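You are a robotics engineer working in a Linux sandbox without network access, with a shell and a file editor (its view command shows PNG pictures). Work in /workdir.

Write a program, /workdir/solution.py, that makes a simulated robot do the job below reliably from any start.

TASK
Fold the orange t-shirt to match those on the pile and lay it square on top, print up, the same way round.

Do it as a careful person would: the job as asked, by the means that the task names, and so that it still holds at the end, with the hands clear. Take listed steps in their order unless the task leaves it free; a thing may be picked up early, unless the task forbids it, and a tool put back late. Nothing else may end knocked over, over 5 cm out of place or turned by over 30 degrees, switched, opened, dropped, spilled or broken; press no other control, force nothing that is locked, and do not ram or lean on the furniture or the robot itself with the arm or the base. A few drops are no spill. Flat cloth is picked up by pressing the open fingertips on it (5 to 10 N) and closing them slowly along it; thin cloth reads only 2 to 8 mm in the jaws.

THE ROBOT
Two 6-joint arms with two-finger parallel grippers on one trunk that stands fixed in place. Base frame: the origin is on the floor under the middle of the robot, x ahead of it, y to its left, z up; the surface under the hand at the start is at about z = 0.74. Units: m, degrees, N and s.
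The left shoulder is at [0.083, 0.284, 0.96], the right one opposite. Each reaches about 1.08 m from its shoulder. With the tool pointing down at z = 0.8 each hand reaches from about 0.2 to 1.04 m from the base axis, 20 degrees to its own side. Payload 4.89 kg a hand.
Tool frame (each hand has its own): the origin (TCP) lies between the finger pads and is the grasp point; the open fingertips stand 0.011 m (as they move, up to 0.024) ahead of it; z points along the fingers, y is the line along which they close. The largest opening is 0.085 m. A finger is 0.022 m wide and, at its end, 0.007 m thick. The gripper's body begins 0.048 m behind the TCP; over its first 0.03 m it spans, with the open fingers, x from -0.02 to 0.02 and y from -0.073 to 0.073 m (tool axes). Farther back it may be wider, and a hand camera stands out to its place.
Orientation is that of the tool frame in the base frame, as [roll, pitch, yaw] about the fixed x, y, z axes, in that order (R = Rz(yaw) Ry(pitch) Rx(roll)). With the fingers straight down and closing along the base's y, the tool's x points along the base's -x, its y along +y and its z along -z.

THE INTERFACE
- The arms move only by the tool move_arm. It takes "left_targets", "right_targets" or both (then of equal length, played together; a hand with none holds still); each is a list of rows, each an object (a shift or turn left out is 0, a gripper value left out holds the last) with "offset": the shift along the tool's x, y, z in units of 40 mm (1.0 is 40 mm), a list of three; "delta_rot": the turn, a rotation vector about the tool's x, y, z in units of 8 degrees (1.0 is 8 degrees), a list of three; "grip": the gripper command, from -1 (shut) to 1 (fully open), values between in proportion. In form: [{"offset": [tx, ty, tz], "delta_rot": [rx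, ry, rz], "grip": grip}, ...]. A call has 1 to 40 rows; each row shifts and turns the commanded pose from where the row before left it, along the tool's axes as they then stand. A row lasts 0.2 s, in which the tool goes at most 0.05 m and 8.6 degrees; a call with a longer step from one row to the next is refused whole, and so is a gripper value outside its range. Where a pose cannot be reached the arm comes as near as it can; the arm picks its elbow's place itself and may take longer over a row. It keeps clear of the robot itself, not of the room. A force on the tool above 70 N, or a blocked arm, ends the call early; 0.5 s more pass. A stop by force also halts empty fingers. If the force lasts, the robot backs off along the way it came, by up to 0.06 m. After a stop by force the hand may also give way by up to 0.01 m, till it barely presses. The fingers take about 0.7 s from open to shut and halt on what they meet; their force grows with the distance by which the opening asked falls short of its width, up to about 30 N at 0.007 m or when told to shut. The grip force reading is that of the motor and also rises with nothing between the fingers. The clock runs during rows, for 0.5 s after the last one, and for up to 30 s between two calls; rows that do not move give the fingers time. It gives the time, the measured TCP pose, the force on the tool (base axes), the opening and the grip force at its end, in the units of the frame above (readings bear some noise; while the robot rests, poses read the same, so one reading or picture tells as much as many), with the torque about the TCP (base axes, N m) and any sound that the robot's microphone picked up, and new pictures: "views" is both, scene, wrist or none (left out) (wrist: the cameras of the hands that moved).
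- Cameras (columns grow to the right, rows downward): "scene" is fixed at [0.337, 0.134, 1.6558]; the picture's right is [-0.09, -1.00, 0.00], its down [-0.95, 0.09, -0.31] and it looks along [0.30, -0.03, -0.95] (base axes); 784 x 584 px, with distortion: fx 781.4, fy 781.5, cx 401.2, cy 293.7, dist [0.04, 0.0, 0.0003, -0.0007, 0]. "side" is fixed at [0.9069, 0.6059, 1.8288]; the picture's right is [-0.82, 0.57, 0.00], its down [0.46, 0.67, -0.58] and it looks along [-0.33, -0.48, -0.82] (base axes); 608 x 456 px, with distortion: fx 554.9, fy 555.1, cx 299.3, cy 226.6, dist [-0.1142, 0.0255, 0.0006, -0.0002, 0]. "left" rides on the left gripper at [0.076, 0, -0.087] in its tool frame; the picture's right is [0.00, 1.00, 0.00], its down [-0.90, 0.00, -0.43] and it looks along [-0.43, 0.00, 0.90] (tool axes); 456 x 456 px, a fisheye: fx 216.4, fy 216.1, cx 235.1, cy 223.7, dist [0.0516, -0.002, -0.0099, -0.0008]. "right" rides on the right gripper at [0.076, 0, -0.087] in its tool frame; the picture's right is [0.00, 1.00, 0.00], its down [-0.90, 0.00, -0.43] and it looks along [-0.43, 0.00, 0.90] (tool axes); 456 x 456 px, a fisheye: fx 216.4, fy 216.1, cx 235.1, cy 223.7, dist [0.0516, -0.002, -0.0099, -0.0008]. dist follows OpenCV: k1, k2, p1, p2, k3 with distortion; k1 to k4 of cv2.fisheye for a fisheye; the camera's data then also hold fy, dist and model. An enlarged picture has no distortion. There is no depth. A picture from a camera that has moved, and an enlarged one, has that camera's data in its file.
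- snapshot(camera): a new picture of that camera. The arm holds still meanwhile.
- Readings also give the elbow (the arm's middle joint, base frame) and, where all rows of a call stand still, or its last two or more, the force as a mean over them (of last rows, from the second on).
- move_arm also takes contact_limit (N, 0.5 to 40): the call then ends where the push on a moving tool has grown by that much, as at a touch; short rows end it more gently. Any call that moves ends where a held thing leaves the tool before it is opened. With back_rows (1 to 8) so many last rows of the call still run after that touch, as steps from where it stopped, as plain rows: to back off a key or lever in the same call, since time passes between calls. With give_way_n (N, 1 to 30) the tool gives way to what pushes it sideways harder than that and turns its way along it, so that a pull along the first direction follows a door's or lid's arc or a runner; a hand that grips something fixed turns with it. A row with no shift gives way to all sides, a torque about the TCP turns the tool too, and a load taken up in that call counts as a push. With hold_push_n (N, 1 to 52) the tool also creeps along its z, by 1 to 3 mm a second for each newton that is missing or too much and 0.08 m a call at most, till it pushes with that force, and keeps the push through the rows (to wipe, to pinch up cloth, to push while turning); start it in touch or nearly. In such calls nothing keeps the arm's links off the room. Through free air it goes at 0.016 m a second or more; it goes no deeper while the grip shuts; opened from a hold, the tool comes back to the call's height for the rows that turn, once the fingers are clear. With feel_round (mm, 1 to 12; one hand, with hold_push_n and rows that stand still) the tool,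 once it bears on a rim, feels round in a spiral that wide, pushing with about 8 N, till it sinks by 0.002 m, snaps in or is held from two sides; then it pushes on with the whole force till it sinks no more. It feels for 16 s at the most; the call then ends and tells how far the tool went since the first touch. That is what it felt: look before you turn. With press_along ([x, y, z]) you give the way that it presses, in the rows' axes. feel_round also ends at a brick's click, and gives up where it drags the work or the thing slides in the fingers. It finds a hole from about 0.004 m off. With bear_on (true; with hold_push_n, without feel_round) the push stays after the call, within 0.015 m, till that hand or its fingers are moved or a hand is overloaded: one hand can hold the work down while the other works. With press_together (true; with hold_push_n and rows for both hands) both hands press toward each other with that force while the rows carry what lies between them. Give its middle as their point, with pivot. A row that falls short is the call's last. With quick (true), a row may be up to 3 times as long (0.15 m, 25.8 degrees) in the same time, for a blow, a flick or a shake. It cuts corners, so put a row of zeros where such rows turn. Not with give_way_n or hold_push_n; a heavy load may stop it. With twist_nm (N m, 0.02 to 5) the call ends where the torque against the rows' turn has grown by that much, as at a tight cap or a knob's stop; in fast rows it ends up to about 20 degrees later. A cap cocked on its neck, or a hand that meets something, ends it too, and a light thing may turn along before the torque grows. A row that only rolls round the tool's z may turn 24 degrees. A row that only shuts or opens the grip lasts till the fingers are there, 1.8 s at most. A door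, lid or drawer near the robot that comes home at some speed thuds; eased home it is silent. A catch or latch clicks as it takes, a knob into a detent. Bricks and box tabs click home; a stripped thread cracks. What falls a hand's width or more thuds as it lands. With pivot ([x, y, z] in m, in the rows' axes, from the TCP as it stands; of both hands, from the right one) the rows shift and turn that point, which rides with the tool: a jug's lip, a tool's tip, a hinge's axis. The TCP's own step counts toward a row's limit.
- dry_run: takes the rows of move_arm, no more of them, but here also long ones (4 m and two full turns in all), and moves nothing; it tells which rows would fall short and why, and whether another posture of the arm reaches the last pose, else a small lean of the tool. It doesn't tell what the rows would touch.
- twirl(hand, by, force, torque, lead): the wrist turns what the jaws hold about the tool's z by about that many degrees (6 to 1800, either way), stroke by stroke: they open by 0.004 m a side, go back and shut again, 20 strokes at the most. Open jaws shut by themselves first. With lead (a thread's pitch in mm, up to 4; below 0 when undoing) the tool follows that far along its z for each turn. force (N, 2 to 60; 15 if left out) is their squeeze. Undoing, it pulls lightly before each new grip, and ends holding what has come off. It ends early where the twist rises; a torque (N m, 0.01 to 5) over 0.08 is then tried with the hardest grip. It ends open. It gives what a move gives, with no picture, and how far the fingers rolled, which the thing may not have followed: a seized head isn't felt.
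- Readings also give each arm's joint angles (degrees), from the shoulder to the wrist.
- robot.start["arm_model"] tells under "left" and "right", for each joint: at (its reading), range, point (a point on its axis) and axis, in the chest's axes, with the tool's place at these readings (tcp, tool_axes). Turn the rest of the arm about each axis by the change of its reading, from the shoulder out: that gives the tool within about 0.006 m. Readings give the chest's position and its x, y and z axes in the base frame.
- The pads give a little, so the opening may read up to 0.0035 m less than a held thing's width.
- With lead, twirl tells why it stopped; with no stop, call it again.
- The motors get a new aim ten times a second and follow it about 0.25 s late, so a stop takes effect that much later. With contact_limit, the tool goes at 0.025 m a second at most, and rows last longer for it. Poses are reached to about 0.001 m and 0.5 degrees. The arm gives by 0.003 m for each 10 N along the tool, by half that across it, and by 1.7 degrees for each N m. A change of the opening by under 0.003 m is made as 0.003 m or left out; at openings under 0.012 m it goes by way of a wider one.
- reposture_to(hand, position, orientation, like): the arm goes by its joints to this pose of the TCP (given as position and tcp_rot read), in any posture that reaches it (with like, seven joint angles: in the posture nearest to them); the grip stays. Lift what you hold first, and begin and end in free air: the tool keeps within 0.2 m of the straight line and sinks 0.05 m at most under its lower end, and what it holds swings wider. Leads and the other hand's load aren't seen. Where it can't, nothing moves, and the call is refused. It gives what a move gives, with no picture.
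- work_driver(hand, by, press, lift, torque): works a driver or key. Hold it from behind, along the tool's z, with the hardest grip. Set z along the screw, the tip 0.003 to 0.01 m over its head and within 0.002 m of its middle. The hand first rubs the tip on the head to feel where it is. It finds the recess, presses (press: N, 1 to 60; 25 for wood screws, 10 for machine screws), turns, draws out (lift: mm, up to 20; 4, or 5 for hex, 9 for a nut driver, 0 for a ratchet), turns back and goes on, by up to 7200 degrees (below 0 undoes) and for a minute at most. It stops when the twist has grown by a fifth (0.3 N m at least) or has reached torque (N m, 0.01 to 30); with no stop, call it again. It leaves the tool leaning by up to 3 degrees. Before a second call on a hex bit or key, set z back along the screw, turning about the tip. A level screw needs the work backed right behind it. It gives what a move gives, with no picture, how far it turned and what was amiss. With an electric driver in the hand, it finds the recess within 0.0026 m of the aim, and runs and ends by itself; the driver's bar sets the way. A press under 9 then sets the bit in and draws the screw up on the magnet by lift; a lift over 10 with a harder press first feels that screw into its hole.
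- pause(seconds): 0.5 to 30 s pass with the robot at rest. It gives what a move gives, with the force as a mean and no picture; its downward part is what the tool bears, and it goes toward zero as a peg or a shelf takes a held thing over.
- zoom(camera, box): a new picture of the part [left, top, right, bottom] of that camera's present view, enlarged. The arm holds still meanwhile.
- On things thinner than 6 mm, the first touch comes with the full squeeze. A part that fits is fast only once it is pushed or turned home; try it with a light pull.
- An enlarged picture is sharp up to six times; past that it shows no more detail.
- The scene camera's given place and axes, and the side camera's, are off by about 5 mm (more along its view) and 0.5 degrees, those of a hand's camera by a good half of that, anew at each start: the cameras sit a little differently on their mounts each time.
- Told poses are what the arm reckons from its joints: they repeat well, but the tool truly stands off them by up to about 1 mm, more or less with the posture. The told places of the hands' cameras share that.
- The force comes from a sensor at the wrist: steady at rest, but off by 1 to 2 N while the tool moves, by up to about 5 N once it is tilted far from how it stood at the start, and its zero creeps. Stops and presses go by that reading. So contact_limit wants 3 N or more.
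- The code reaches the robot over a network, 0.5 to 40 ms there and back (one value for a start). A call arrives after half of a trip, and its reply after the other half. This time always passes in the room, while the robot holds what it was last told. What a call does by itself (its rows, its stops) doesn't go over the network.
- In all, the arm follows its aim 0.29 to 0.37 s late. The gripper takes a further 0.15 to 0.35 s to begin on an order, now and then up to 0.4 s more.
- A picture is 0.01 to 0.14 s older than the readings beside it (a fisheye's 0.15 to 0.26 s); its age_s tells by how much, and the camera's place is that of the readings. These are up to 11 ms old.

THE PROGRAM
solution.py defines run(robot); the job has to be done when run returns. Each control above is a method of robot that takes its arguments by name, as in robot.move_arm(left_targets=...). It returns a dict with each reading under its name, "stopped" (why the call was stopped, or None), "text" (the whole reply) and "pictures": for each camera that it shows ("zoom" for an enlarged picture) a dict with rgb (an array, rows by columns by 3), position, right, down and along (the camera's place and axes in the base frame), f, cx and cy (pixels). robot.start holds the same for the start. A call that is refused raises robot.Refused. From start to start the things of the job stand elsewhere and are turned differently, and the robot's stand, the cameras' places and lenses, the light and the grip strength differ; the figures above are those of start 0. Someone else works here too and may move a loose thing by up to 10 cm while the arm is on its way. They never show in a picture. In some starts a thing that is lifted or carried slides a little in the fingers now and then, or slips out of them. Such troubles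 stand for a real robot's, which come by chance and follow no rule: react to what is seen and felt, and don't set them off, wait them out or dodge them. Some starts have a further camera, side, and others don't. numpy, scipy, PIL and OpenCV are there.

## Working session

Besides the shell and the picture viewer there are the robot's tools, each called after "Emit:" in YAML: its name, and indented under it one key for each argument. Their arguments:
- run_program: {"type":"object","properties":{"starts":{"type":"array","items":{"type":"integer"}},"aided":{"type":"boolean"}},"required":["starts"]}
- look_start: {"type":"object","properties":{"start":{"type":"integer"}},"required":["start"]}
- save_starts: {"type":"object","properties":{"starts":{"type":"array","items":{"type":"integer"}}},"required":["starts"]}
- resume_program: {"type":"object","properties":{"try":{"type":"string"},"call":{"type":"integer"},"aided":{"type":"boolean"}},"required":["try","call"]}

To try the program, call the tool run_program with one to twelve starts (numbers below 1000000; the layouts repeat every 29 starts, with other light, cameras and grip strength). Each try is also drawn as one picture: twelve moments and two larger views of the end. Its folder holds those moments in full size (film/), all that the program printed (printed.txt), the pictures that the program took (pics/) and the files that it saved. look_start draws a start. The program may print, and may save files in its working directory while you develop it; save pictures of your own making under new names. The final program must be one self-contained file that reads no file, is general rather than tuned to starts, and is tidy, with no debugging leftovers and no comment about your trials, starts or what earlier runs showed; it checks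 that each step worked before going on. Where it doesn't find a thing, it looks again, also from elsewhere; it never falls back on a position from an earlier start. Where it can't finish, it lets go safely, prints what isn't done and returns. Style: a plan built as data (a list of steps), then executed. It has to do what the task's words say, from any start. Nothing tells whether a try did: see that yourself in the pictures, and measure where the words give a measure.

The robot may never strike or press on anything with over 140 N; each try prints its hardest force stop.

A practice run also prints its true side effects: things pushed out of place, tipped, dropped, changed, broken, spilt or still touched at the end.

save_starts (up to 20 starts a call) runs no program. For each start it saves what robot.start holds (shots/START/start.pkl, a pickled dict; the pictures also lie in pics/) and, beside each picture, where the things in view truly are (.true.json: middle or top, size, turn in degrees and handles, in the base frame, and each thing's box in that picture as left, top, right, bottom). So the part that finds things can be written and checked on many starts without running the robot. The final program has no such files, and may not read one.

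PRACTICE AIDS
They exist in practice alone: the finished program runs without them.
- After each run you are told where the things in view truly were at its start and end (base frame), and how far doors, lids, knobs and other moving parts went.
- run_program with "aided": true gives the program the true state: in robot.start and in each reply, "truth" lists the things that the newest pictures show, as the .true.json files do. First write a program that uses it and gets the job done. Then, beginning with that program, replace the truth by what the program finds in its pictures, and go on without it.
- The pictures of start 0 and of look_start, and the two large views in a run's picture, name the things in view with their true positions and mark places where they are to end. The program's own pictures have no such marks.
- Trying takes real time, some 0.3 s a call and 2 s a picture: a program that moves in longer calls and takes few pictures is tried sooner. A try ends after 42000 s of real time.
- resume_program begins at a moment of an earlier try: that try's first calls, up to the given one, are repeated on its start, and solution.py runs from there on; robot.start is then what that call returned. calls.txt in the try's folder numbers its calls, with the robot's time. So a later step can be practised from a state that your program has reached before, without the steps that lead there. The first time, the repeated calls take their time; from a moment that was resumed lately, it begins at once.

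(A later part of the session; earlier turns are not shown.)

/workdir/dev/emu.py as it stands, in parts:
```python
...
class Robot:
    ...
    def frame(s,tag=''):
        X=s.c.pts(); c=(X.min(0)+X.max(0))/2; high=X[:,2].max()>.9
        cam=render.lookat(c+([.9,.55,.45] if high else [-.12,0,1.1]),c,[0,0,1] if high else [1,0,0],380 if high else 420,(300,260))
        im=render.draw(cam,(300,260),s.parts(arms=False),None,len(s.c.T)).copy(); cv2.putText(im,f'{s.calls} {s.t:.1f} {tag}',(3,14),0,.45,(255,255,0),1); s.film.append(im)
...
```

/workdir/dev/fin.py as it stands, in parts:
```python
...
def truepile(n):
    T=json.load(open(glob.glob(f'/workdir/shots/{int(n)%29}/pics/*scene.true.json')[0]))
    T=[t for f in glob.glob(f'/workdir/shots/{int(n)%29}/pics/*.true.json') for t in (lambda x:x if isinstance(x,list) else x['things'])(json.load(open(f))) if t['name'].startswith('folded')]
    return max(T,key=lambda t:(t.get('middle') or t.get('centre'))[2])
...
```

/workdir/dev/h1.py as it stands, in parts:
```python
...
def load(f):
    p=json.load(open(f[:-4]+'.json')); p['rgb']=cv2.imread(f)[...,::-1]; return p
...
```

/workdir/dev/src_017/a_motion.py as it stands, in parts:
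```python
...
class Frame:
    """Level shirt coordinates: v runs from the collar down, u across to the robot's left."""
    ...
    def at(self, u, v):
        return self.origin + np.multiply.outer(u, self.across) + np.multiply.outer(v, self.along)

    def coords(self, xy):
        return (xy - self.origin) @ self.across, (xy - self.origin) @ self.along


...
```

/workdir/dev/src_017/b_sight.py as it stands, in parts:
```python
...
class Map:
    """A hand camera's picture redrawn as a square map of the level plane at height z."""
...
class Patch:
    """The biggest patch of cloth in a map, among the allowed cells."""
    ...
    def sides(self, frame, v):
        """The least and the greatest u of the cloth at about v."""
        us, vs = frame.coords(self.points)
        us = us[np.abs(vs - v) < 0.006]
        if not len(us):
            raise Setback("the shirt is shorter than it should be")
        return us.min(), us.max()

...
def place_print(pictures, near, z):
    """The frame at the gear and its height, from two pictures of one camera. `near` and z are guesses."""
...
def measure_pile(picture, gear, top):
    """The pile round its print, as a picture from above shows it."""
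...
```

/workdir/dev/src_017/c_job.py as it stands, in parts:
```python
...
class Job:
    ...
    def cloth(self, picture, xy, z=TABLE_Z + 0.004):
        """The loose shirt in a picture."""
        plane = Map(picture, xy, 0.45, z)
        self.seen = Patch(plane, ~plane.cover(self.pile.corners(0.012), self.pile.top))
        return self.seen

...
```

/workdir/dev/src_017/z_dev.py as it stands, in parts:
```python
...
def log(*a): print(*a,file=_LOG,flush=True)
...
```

View /workdir/view/a.jpg

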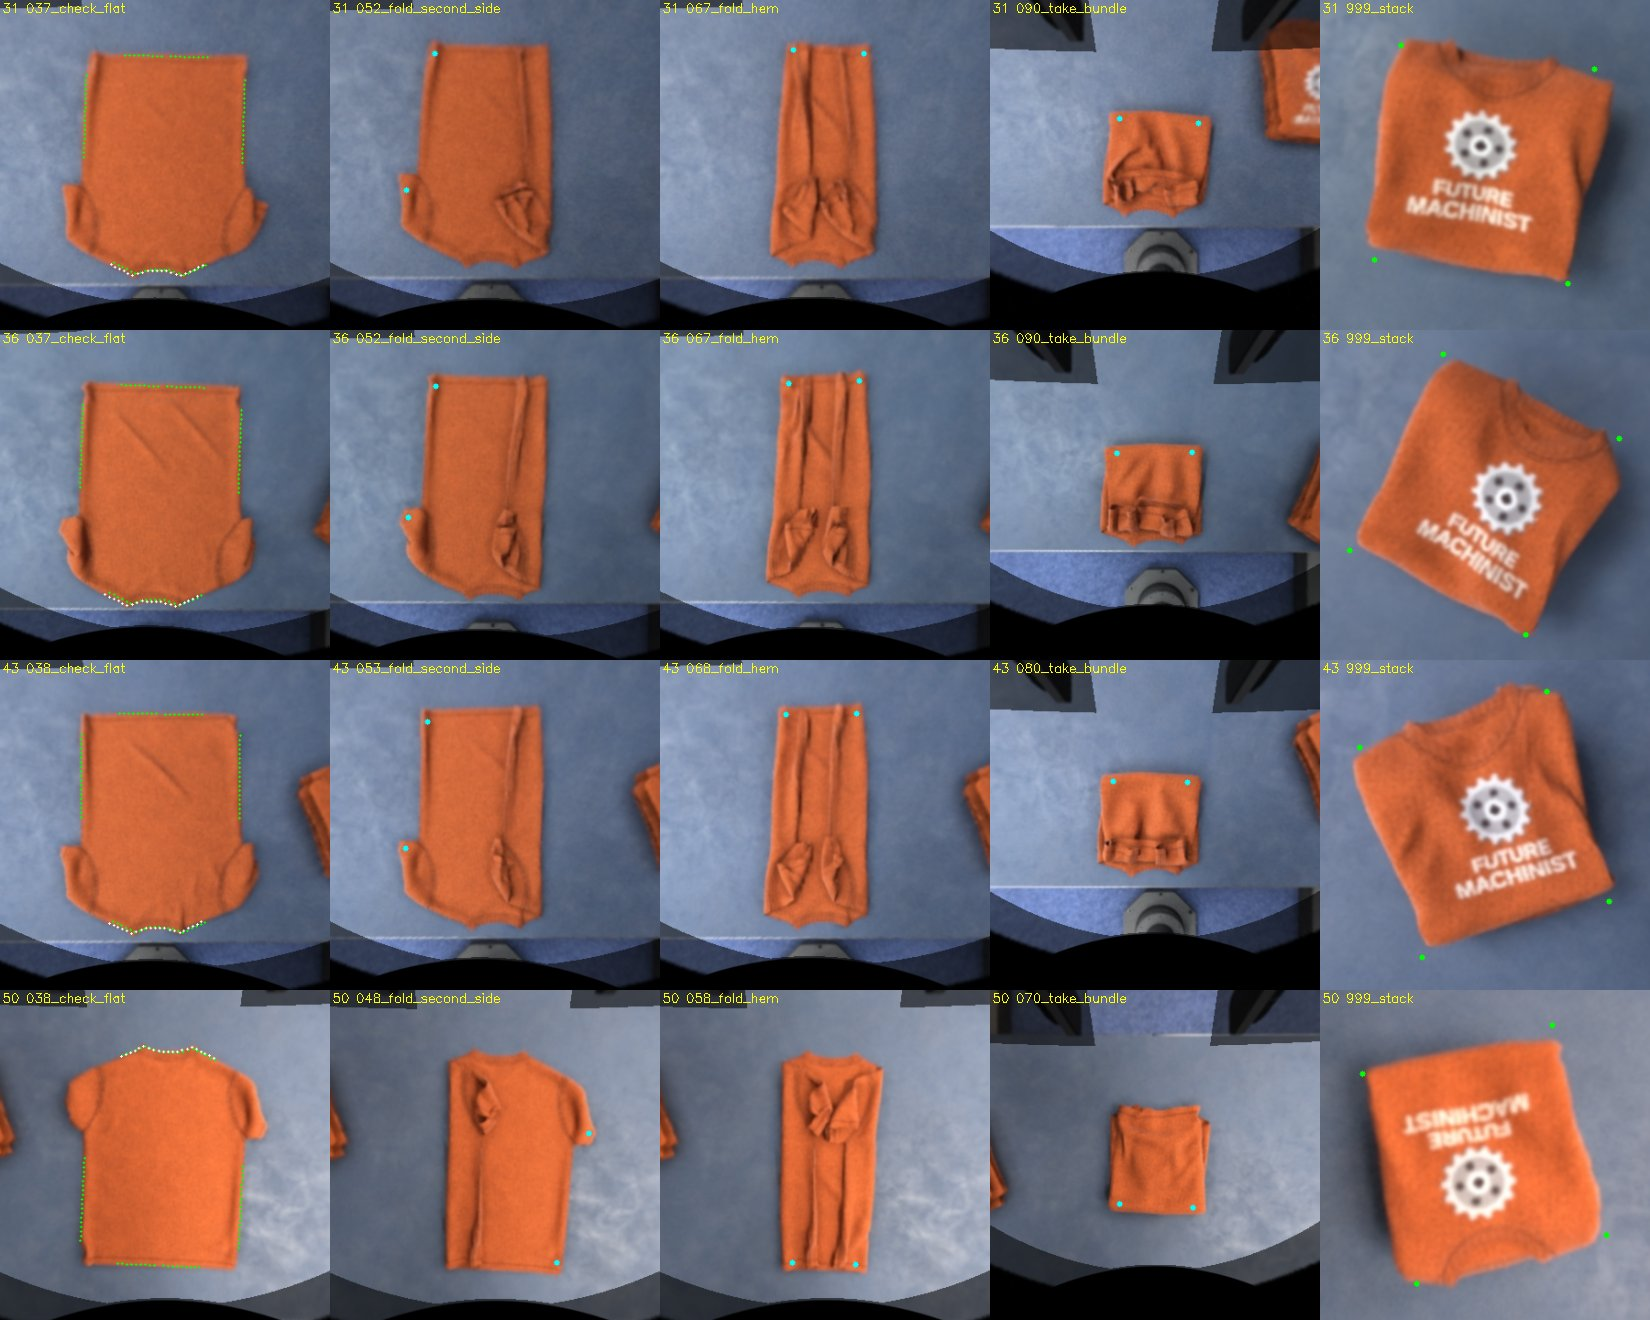

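```bash
cd /workdir; cat dev/h1.py | head -30; python3 - <<'E'
import glob,re,sys,numpy as np
sys.path.insert(0,'dev')
from fin import truepile
R=[]
for d in sorted(glob.glob('runs/01[4-7]_start*')):
    L=open(d+'/log.txt').read(); n=int(d.split('start')[1])
    a=re.search(r'\]\] pile (\[.*?\]) (\S+)',L); b=re.search(r'now (\[.*?\]) (\S+) (\[.*\])',L)
    if not(a and b): continue
    t=truepile(n); c=np.array((t.get('middle') or t.get('centre'))[:2]); ang=np.radians(t['yaw']-90); al=np.array([np.cos(ang),np.sin(ang)]); ri=np.array([-al[1],al[0]])
    e=np.array(eval(a[1]))-c; e2=np.array(eval(b[1]))-c
    pushed='pushed' in L
    R.append([n,e@ri,e@al,(float(a[2])-t['yaw']+90+180)%360-180,np.linalg.norm(e2-e)*(not pushed),eval(b[3])[3],eval(b[3])[2],c[1]>0])
R=np.array(R); np.set_printoptions(precision=4,suppress=True)
for s in (0,1): print(s,(R[:,-1]==s).sum(),R[R[:,-1]==s].mean(0),R[R[:,-1]==s].std(0))
print(R[:,4].max())
E
grep -A14 "== stack" runs/017_start50/log.txt | cut -c1-200;  grep -A14 "== stack" runs/017_start31/log.txt | cut -c1-200; grep -h "now \[" runs/017_start{50,31}/log.txt
```

```text
import sys,glob,json,re,cv2,numpy as np
g={}; exec(''.join(open(f'/workdir/src/{f}.py').read() for f in ('a_motion','b_sight','c_job')),g); globals().update(g)
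def load(f):
    p=json.load(open(f[:-4]+'.json')); p['rgb']=cv2.imread(f)[...,::-1]; return p
def cases(R,steps):
    for d in sorted(glob.glob(f'/workdir/runs/{R}_start*')):
        L=open(d+'/log.txt').read(); m=re.search(r'work (\[.*?\]) (-?\d+) .*table .* pile (\[.*?\]) (-?\d+) (\[.*?\])',L)
        work=Frame(np.array(eval(m[1])),int(m[2])); pile=Pile(Frame(np.array(eval(m[3])),int(m[4])),*eval(m[5]))
        for f in sorted(glob.glob(d+'/m*.png')):
            n=int(f.split('/m')[-1][:3])
            if not any(s in f for s in steps): continue
            P=[x for k in (n+1,n) for x in glob.glob(d+f'/pics/{k:03d}_*.png') if 'left' in x or 'right' in x]
            if not P: continue
            pl=Map(load(P[0]),work.at(0,.23),.45,TABLE_Z+.004)
            try: yield f.split('runs/')[1],work,Patch(pl,~pl.cover(pile.corners(.012),pile.top))
            except Setback: pass
if __name__=='__main__':
  for R in ('010','011'):
    for name,work,cloth in cases(R,('spread','pull_straight','lay_out')):
        out=[]
        for turn in (0,180):
            fr=Frame(work.at(0,.46*(turn>0)),work.angle+turn)
            sides=outline((HEM[0],HEM[1]-.15),HEM)
            edge=np.hstack([sides,HEM_EDGE]); hem=np.percentile(fr.coords(cloth.points)[1],98)
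            body,_=cloth.fit(Frame(fr.at(0,hem-HEM[1]),fr.angle),edge)
            out.append('%.3f'%cloth.misfit(body,edge)+' '+' '.join('%.3f'%cloth.misfit(body,e) for e in (one_side(sides,1),one_side(sides,-1),HEM_EDGE)))
        print(name,'area %.3f print %.4f'%(cloth.area,cloth.print_area),' | '.join(out))
0 24 [24.9583 -0.0044  0.0012 -0.4167  0.0008  0.0102  0.7962  0.    ] [17.2034  0.0025  0.0026  0.493   0.0008  0.0004  0.0037  0.    ]
1 8 [26.75   -0.0071 -0.0015  0.125   0.0004  0.0105  0.7973  1.    ] [19.7848  0.0016  0.0013  0.5995  0.0006  0.0009  0.0035  0.    ]
0.003162277660168382
== stack
#75 [4297] t=143.4 n=9 L [0.804, -0.062, 1.102] F[-1.0, -1.0, 0.0] w7.7/18 R [0.803, -0.224, 1.102] F[-1.0, 0.0, -0.0] w4.8/22 
#77 [4453] t=146.6 n=12 L [0.533, 0.352, 1.094] F[0.0, -1.0, -0.0] w7.7/18 R [0.57, 0.195, 1.094] F[-0.0, 0.0, 0.0] w4.8/22 
#79 [4632] t=148.7 n=6 L [0.671, 0.387, 0.932] F[0.0, -1.0, -1.0] w7.7/18 R [0.709, 0.229, 0.931] F[0.0, 1.0, 0.0] w4.8/22 
#81 [4785] t=150.3 n=4 L [0.758, 0.409, 0.859] F[-0.0, -1.0, -0.0] w7.7/18 R [0.79, 0.248, 0.857] F[0.0, 1.0, 0.0] w4.5/22 
#83 [4893] t=152.1 n=3 L [0.795, 0.419, 0.86] F[-0.0, -1.0, -0.0] w22.4/0 R [0.794, 0.249, 0.857] F[-0.0, -0.0, 0.0] w22.4/0 
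#85 [4952] t=153.3 n=2 L [0.796, 0.419, 0.95] F[-0.0, -1.0, -1.0] w40.3/0 R [0.783, 0.239, 0.946] F[-0.0, -0.0, 0.0] w40.3/0 
== check_stack
#86 [4961] t=157.2 n=10 L [0.777, 0.151, 1.073] F[1.0, -0.0, -0.0] w84.8/0 R [0.455, -0.522, 1.151] F[-0.0, -0.0, -0.0] w85.1/0 
#87 snapshot {'camera': 'left'}
     tee [[0.632, 0.194, 0.804], [0.614, 0.35, 0.814], [0.653, 0.34, 0.813], [0.701, 0.263, 0.813]] [0.571, 0.299, 0.787] 0.842
     truepile [0.7, 0.32, 0.792] 105.0
     truepile [0.695, 0.309, 0.771] 106.0
     truepile [0.698, 0.316, 0.75] 103.0
#88 [4968] t=159.5 n=3 L [0.777, 0.312, 1.074] F[0.0, -1.0, -0.0] w84.8/0 R [0.45, -0.519, 1.15] F[0.0, -0.0, 0.0] w85.1/0 
== stack
#95 [4824] t=179.8 n=9 L [0.557, 0.114, 1.092] F[0.0, -0.0, -1.0] w7.2/8 R [0.551, -0.057, 1.092] F[-0.0, 0.0, -2.0] w7.2/16 
#97 [5030] t=183.9 n=12 L [0.938, -0.19, 1.068] F[-1.0, -7.0, -2.0] w6.4/5 R [0.948, -0.379, 1.081] F[0.0, 1.0, -1.0] w7.2/16 
#99 [5162] t=186.3 n=7 L [0.807, -0.201, 0.917] F[0.0, -2.0, -1.0] w6.0/4 R [0.812, -0.377, 0.919] F[0.0, 0.0, -0.0] w7.2/16 
#101 [5257] t=187.7 n=3 L [0.734, -0.205, 0.858] F[1.0, 0.0, -1.0] w5.6/3 R [0.734, -0.377, 0.859] F[1.0, 0.0, -1.0] w7.2/16 
#103 [5385] t=190.2 n=3 L [0.695, -0.204, 0.859] F[1.0, -1.0, -0.0] w21.6/0 R [0.696, -0.377, 0.861] F[0.0, 0.0, -0.0] w22.0/0 
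#105 [5413] t=192.7 n=2 L [0.693, -0.205, 0.95] F[0.0, 0.0, -0.0] w39.6/0 R [0.695, -0.377, 0.951] F[0.0, 0.0, -0.0] w40.0/0 
== check_stack
#106 [5419] t=195.6 n=10 L [0.446, 0.518, 1.151] F[-0.0, 0.0, -0.0] w85.3/0 R [0.851, -0.145, 1.079] F[0.0, -0.0, -1.0] w84.8/0 
#107 snapshot {'camera': 'right'}
     tee [[0.927, -0.196, 0.792], [0.906, -0.38, 0.809], [0.86, -0.301, 0.807], [0.85, -0.221, 0.818]] [0.934, -0.294, 0.796] 0.843
     truepile [0.811, -0.295, 0.792] -89.0
     truepile [0.818, -0.29, 0.771] -88.0
     truepile [0.81, -0.299, 0.75] -90.0
#108 [5424] t=197.0 n=3 L [0.45, 0.521, 1.15] F[0.0, 0.0, -0.0] w85.3/0 R [0.883, -0.292, 1.073] F[-0.0, 0.0, -0.0] w84.8/0 
     now [0.701, 0.312] 14.5 [0.214, 0.237, 0.802, 0.01]
     now [0.807, -0.291] 180.0 [0.212, 0.237, 0.802, 0.01]
```

```bash
cd /workdir; python3 - <<'E'
import glob,re,sys,numpy as np
sys.path.insert(0,'dev')
from fin import *
R=[]
for d in sorted(glob.glob('runs/01[5-7]_start*')):
    L=open(d+'/log.txt').read(); n=int(d.split('start')[1])
    F=sorted(glob.glob(d+'/pics/*_left.png')+glob.glob(d+'/pics/*_right.png')); F=[f for f in F if 4<int(f.split('/')[-1][:3])<8]
    a=re.search(r'\]\] pile (\[.*?\]) (\S+)',L)
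    if len(F)!=2: print(d,F); continue
    P=[load(f) for f in F][::-1]
    gear,top=place_print(P,Frame(np.array(eval(a[1])),float(a[2])),.8)
    pile=measure_pile(P[0],gear,top)
    plane = Map(P[0], gear.origin, 0.2, top - 0.015); u, v = gear.coords(plane.xy); cloth = Patch(plane, (np.abs(u) < 0.14) & (np.abs(v) < 0.16))
    right, left = np.median([cloth.sides(gear, v) for v in np.linspace(-0.08, 0.04, 7)], axis=0)
    t=truepile(n); c=np.array((t.get('middle') or t.get('centre'))[:2]); ang=np.radians(t['yaw']-90); al=np.array([np.cos(ang),np.sin(ang)]); ri=np.array([-al[1],al[0]])
    R.append([n,(pile.frame.origin-c)@ri,(pile.frame.at((left+right)/2,0)-c)@ri,(pile.frame.origin-c)@al,top,c[1]>0])
R=np.array(R); np.set_printoptions(precision=4,suppress=True)
for s in (0,1): print(s,(R[:,-1]==s).sum(),R[R[:,-1]==s].mean(0),R[R[:,-1]==s].std(0))
print(R[:,2].min(),R[:,2].max())
E
```

```text
runs/015_start1 ['runs/015_start1/pics/005_left.png']
runs/015_start10 ['runs/015_start10/pics/006_right.png']
runs/015_start12 ['runs/015_start12/pics/005_right.png']
runs/015_start15 ['runs/015_start15/pics/005_right.png']
runs/015_start17 ['runs/015_start17/pics/005_right.png']
runs/015_start2 ['runs/015_start2/pics/006_right.png']
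runs/015_start22 ['runs/015_start22/pics/005_left.png']
runs/015_start25 ['runs/015_start25/pics/006_right.png']
runs/015_start27 ['runs/015_start27/pics/006_right.png']
runs/015_start3 ['runs/015_start3/pics/005_right.png']
runs/015_start6 ['runs/015_start6/pics/006_left.png']
runs/015_start7 ['runs/015_start7/pics/005_right.png']
runs/016_start11 ['runs/016_start11/pics/006_right.png']
runs/016_start13 ['runs/016_start13/pics/006_left.png']
runs/016_start16 ['runs/016_start16/pics/006_right.png']
runs/016_start19 ['runs/016_start19/pics/005_left.png']
runs/016_start2 ['runs/016_start2/pics/006_right.png']
runs/016_start26 ['runs/016_start26/pics/005_right.png']
runs/016_start4 ['runs/016_start4/pics/005_right.png']
runs/016_start5 ['runs/016_start5/pics/005_right.png']
runs/016_start6 ['runs/016_start6/pics/006_left.png']
runs/016_start7 ['runs/016_start7/pics/005_right.png']
runs/016_start8 ['runs/016_start8/pics/005_right.png']
runs/016_start9 ['runs/016_start9/pics/005_right.png']
runs/017_start29 ['runs/017_start29/pics/005_right.png']
runs/017_start31 ['runs/017_start31/pics/005_right.png']
runs/017_start36 ['runs/017_start36/pics/005_right.png']
runs/017_start43 ['runs/017_start43/pics/006_right.png']
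runs/017_start47 ['runs/017_start47/pics/005_right.png']
runs/017_start49 ['runs/017_start49/pics/005_right.png']
runs/017_start50 ['runs/017_start50/pics/005_left.png']
runs/017_start51 ['runs/017_start51/pics/005_left.png']
runs/017_start52 ['runs/017_start52/pics/005_left.png']
runs/017_start53 ['runs/017_start53/pics/005_right.png']
runs/017_start54 ['runs/017_start54/pics/005_right.png']
runs/017_start57 ['runs/017_start57/pics/005_right.png']Traceback (most recent call last):
  File "<stdin>", line 18, in <module>
IndexError: too many indices for array: array is 1-dimensional, but 2 were indexed
```

```bash
cd /workdir; python3 - <<'E'
import glob,re,sys,numpy as np
sys.path.insert(0,'dev')
from fin import *
R=[]
for d in sorted(glob.glob('runs/01[5-7]_start*')):
    L=open(d+'/log.txt').read(); n=int(d.split('start')[1])
    F=sorted(glob.glob(d+'/pics/*_left.png')+glob.glob(d+'/pics/*_right.png')); F=[f for f in F if 0<int(f.split('/')[-1][:3])][2:4]
    a=re.search(r'\]\] pile (\[.*?\]) (\S+)',L)
    P=[load(f) for f in F][::-1]
    try: gear,top=place_print(P,Frame(np.array(eval(a[1])),float(a[2])),.8)
    except Setback as e: print(F,e); continue
    pile=measure_pile(P[0],gear,top)
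    plane = Map(P[0], gear.origin, 0.2, top - 0.015); u, v = gear.coords(plane.xy); cloth = Patch(plane, (np.abs(u) < 0.14) & (np.abs(v) < 0.16))
    right, left = np.median([cloth.sides(gear, v) for v in np.linspace(-0.08, 0.04, 7)], axis=0)
    t=truepile(n); c=np.array((t.get('middle') or t.get('centre'))[:2]); ang=np.radians(t['yaw']-90); al=np.array([np.cos(ang),np.sin(ang)]); ri=np.array([-al[1],al[0]])
    R.append([n,(pile.frame.origin-c)@ri,(pile.frame.at((left+right)/2,0)-c)@ri,(pile.frame.origin-c)@al,top,c[1]>0])
R=np.array(R); np.set_printoptions(precision=4,suppress=True)
for s in (0,1): print(s,(R[:,-1]==s).sum(),R[R[:,-1]==s].mean(0),R[R[:,-1]==s].std(0))
print(R[:,2].min(),R[:,2].max())
E
```

```text
0 27 [22.4074 -0.0043  0.0036  0.001   0.7954  0.    ] [17.6808  0.0022  0.0024  0.0026  0.0046  0.    ]
1 9 [24.4444 -0.0073  0.001  -0.0014  0.7957  1.    ] [19.7603  0.0014  0.0013  0.0012  0.0031  0.    ]
-0.002578958320850061 0.01100618412205004
```

```bash
cd /workdir; for d in runs/017_start*; do echo -n "${d##*start}: "; awk '/^==/{s=$2} /^     tee/{printf "%s=%s ", substr(s,1,9), $NF}' $d/log.txt | sed 's/.*check_fla/flat/'; echo; done; python3 - <<'E'
import json,glob
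f=glob.glob('/workdir/shots/0/pics/*scene.true.json')[0]; print(open(f).read()[:1500])
E
```

```text
29: flat=0.768 fold_firs=0.768 fold_seco=0.772 even_side=0.773 fold_hem=0.773 draw_pile=0.791 draw_pile=0.791 take_bund=0.791 check_sta=0.843 check_sta=0.843 
31: flat=0.771 fold_firs=0.771 fold_seco=0.773 even_side=0.784 fold_hem=0.784 draw_pile=0.8 draw_pile=0.8 draw_pile=0.8 draw_pile=0.8 draw_pile=0.8 draw_pile=0.8 take_bund=0.8 check_sta=0.843 check_sta=0.843 return_pi=0.843 return_pi=0.843 return_pi=0.842 return_pi=0.842 check_sta=0.842 check_sta=0.842 
36: flat=0.774 fold_firs=0.774 fold_seco=0.777 even_side=0.775 fold_hem=0.775 draw_pile=0.796 draw_pile=0.796 draw_pile=0.796 draw_pile=0.796 draw_pile=0.796 draw_pile=0.796 take_bund=0.796 check_sta=0.842 check_sta=0.842 return_pi=0.842 return_pi=0.842 return_pi=0.842 return_pi=0.842 check_sta=0.842 check_sta=0.842 
43: flat=0.767 fold_firs=0.767 fold_seco=0.774 even_side=0.776 fold_hem=0.776 draw_pile=0.79 draw_pile=0.79 take_bund=0.79 check_sta=0.835 check_sta=0.835 
47: flat=0.772 fold_firs=0.772 fold_seco=0.774 even_side=0.774 fold_hem=0.774 draw_pile=0.789 draw_pile=0.789 take_bund=0.789 check_sta=0.839 check_sta=0.839 
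49: flat=0.765 fold_firs=0.765 fold_seco=0.77 even_side=0.771 fold_hem=0.771 draw_pile=0.777 draw_pile=0.777 take_bund=0.777 check_sta=0.835 check_sta=0.835 
50: flat=0.771 fold_firs=0.771 fold_seco=0.779 even_side=0.775 fold_hem=0.775 draw_pile=0.779 draw_pile=0.779 take_bund=0.779 check_sta=0.842 check_sta=0.842 
51: flat=0.766 fold_firs=0.766 fold_seco=0.772 even_side=0.773 fold_hem=0.773 draw_pile=0.778 draw_pile=0.778 draw_pile=0.778 draw_pile=0.778 draw_pile=0.778 draw_pile=0.778 take_bund=0.778 check_sta=0.838 check_sta=0.838 return_pi=0.838 return_pi=0.838 return_pi=0.838 return_pi=0.838 check_sta=0.838 check_sta=0.838 
52: flat=0.771 fold_firs=0.771 fold_seco=0.771 even_side=0.776 fold_hem=0.776 draw_pile=0.776 draw_pile=0.776 take_bund=0.776 check_sta=0.841 check_sta=0.841 
53: flat=0.775 fold_firs=0.775 fold_seco=0.781 even_side=0.78 fold_hem=0.78 draw_pile=0.775 draw_pile=0.775 take_bund=0.775 check_sta=0.84 check_sta=0.84 
54: flat=0.768 fold_firs=0.768 fold_seco=0.774 even_side=0.773 fold_hem=0.773 draw_pile=0.788 draw_pile=0.788 draw_pile=0.788 draw_pile=0.788 draw_pile=0.788 draw_pile=0.788 take_bund=0.788 check_sta=0.843 check_sta=0.843 return_pi=0.843 return_pi=0.843 return_pi=0.843 return_pi=0.843 check_sta=0.843 check_sta=0.843 
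57: flat=0.772 fold_firs=0.772 fold_seco=0.777 even_side=0.778 fold_hem=0.778 draw_pile=0.778 draw_pile=0.778 take_bund=0.778 check_sta=0.839 check_sta=0.839 
{"time_s": 0.0, "things": [{"name": "orange t-shirt", "centre": [0.629, 0.073, 0.766], "corners": [[0.749, 0.074, 0.743], [0.659, 0.22, 0.748], [0.5, 0.076, 0.745], [0.598, -0.057, 0.77]], "top_z": 0.82, "own_corners": [[0.57, 0.067, 0.746], [0.609, 0.104, 0.742], [0.629, 0.038, 0.741], [0.67, 0.213, 0.747]], "lies_open": 0.21, "neck": [0.679, 0.098, 0.742], "box": [308, 194, 546, 389]}, {"name": "folded orange t-shirt", "centre": [0.668, -0.303, 0.792], "size": [0.215, 0.244, 0.021], "yaw": -117.0, "tilt": 0, "foot_top_z": [0.781, 0.802], "box": [646, 110, 802, 321]}, {"name": "folded orange t-shirt", "centre": [0.674, -0.298, 0.771], "size": [0.215, 0.244, 0.021], "yaw": -116.0, "tilt": 0, "foot_top_z": [0.759, 0.783], "box": [638, 116, 796, 322]}, {"name": "folded orange t-shirt", "centre": [0.667, -0.3, 0.75], "size": [0.215, 0.244, 0.021], "yaw": -118.0, "tilt": 0, "foot_top_z": [0.738, 0.762], "box": [633, 217, 790, 335]}]}
```

```bash
cd /workdir; python3 - <<'E'
import sys,glob,cv2,json,re,numpy as np
ims=[]
for n in (29,36,43,47,49,51,52,57):
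    D=f'runs/017_start{n}'; L=open(D+'/log.txt').read(); P=np.array(eval(re.search(r'\]\] pile (\[.*?\])',L)[1])+[.81])
    f=sorted(glob.glob(D+'/pics/*_side.png'))[-1][:-4]
    for f in (f,sorted(glob.glob(D+'/pics/*_left.png')+glob.glob(D+'/pics/*_right.png'))[-2][:-4]):
        im=cv2.imread(f+'.png'); c=json.load(open(f+'.json')); r=P-c['position']; z=r@c['along']; k=1
        if 'side' not in f: a=np.arctan2(np.hypot(r@c['right'],r@c['down']),z); k=a/np.tan(a)
        x,y=c['cx']+k*c['f']*(r@c['right'])/z,c['cy']+k*c['f']*(r@c['down'])/z; h=int(.2*c['f']/np.linalg.norm(r))
        o=cv2.resize(cv2.getRectSubPix(im,(2*h,2*h),(float(x),float(y))),(400,400),interpolation=cv2.INTER_CUBIC); cv2.putText(o,str(n),(2,13),0,.45,(0,255,255),1); ims.append(o)
cv2.imwrite('view/a.jpg',np.vstack([np.hstack(ims[i:i+4]) for i in range(0,16,4)]),[1,85])
E
```

```text
(no output)
```

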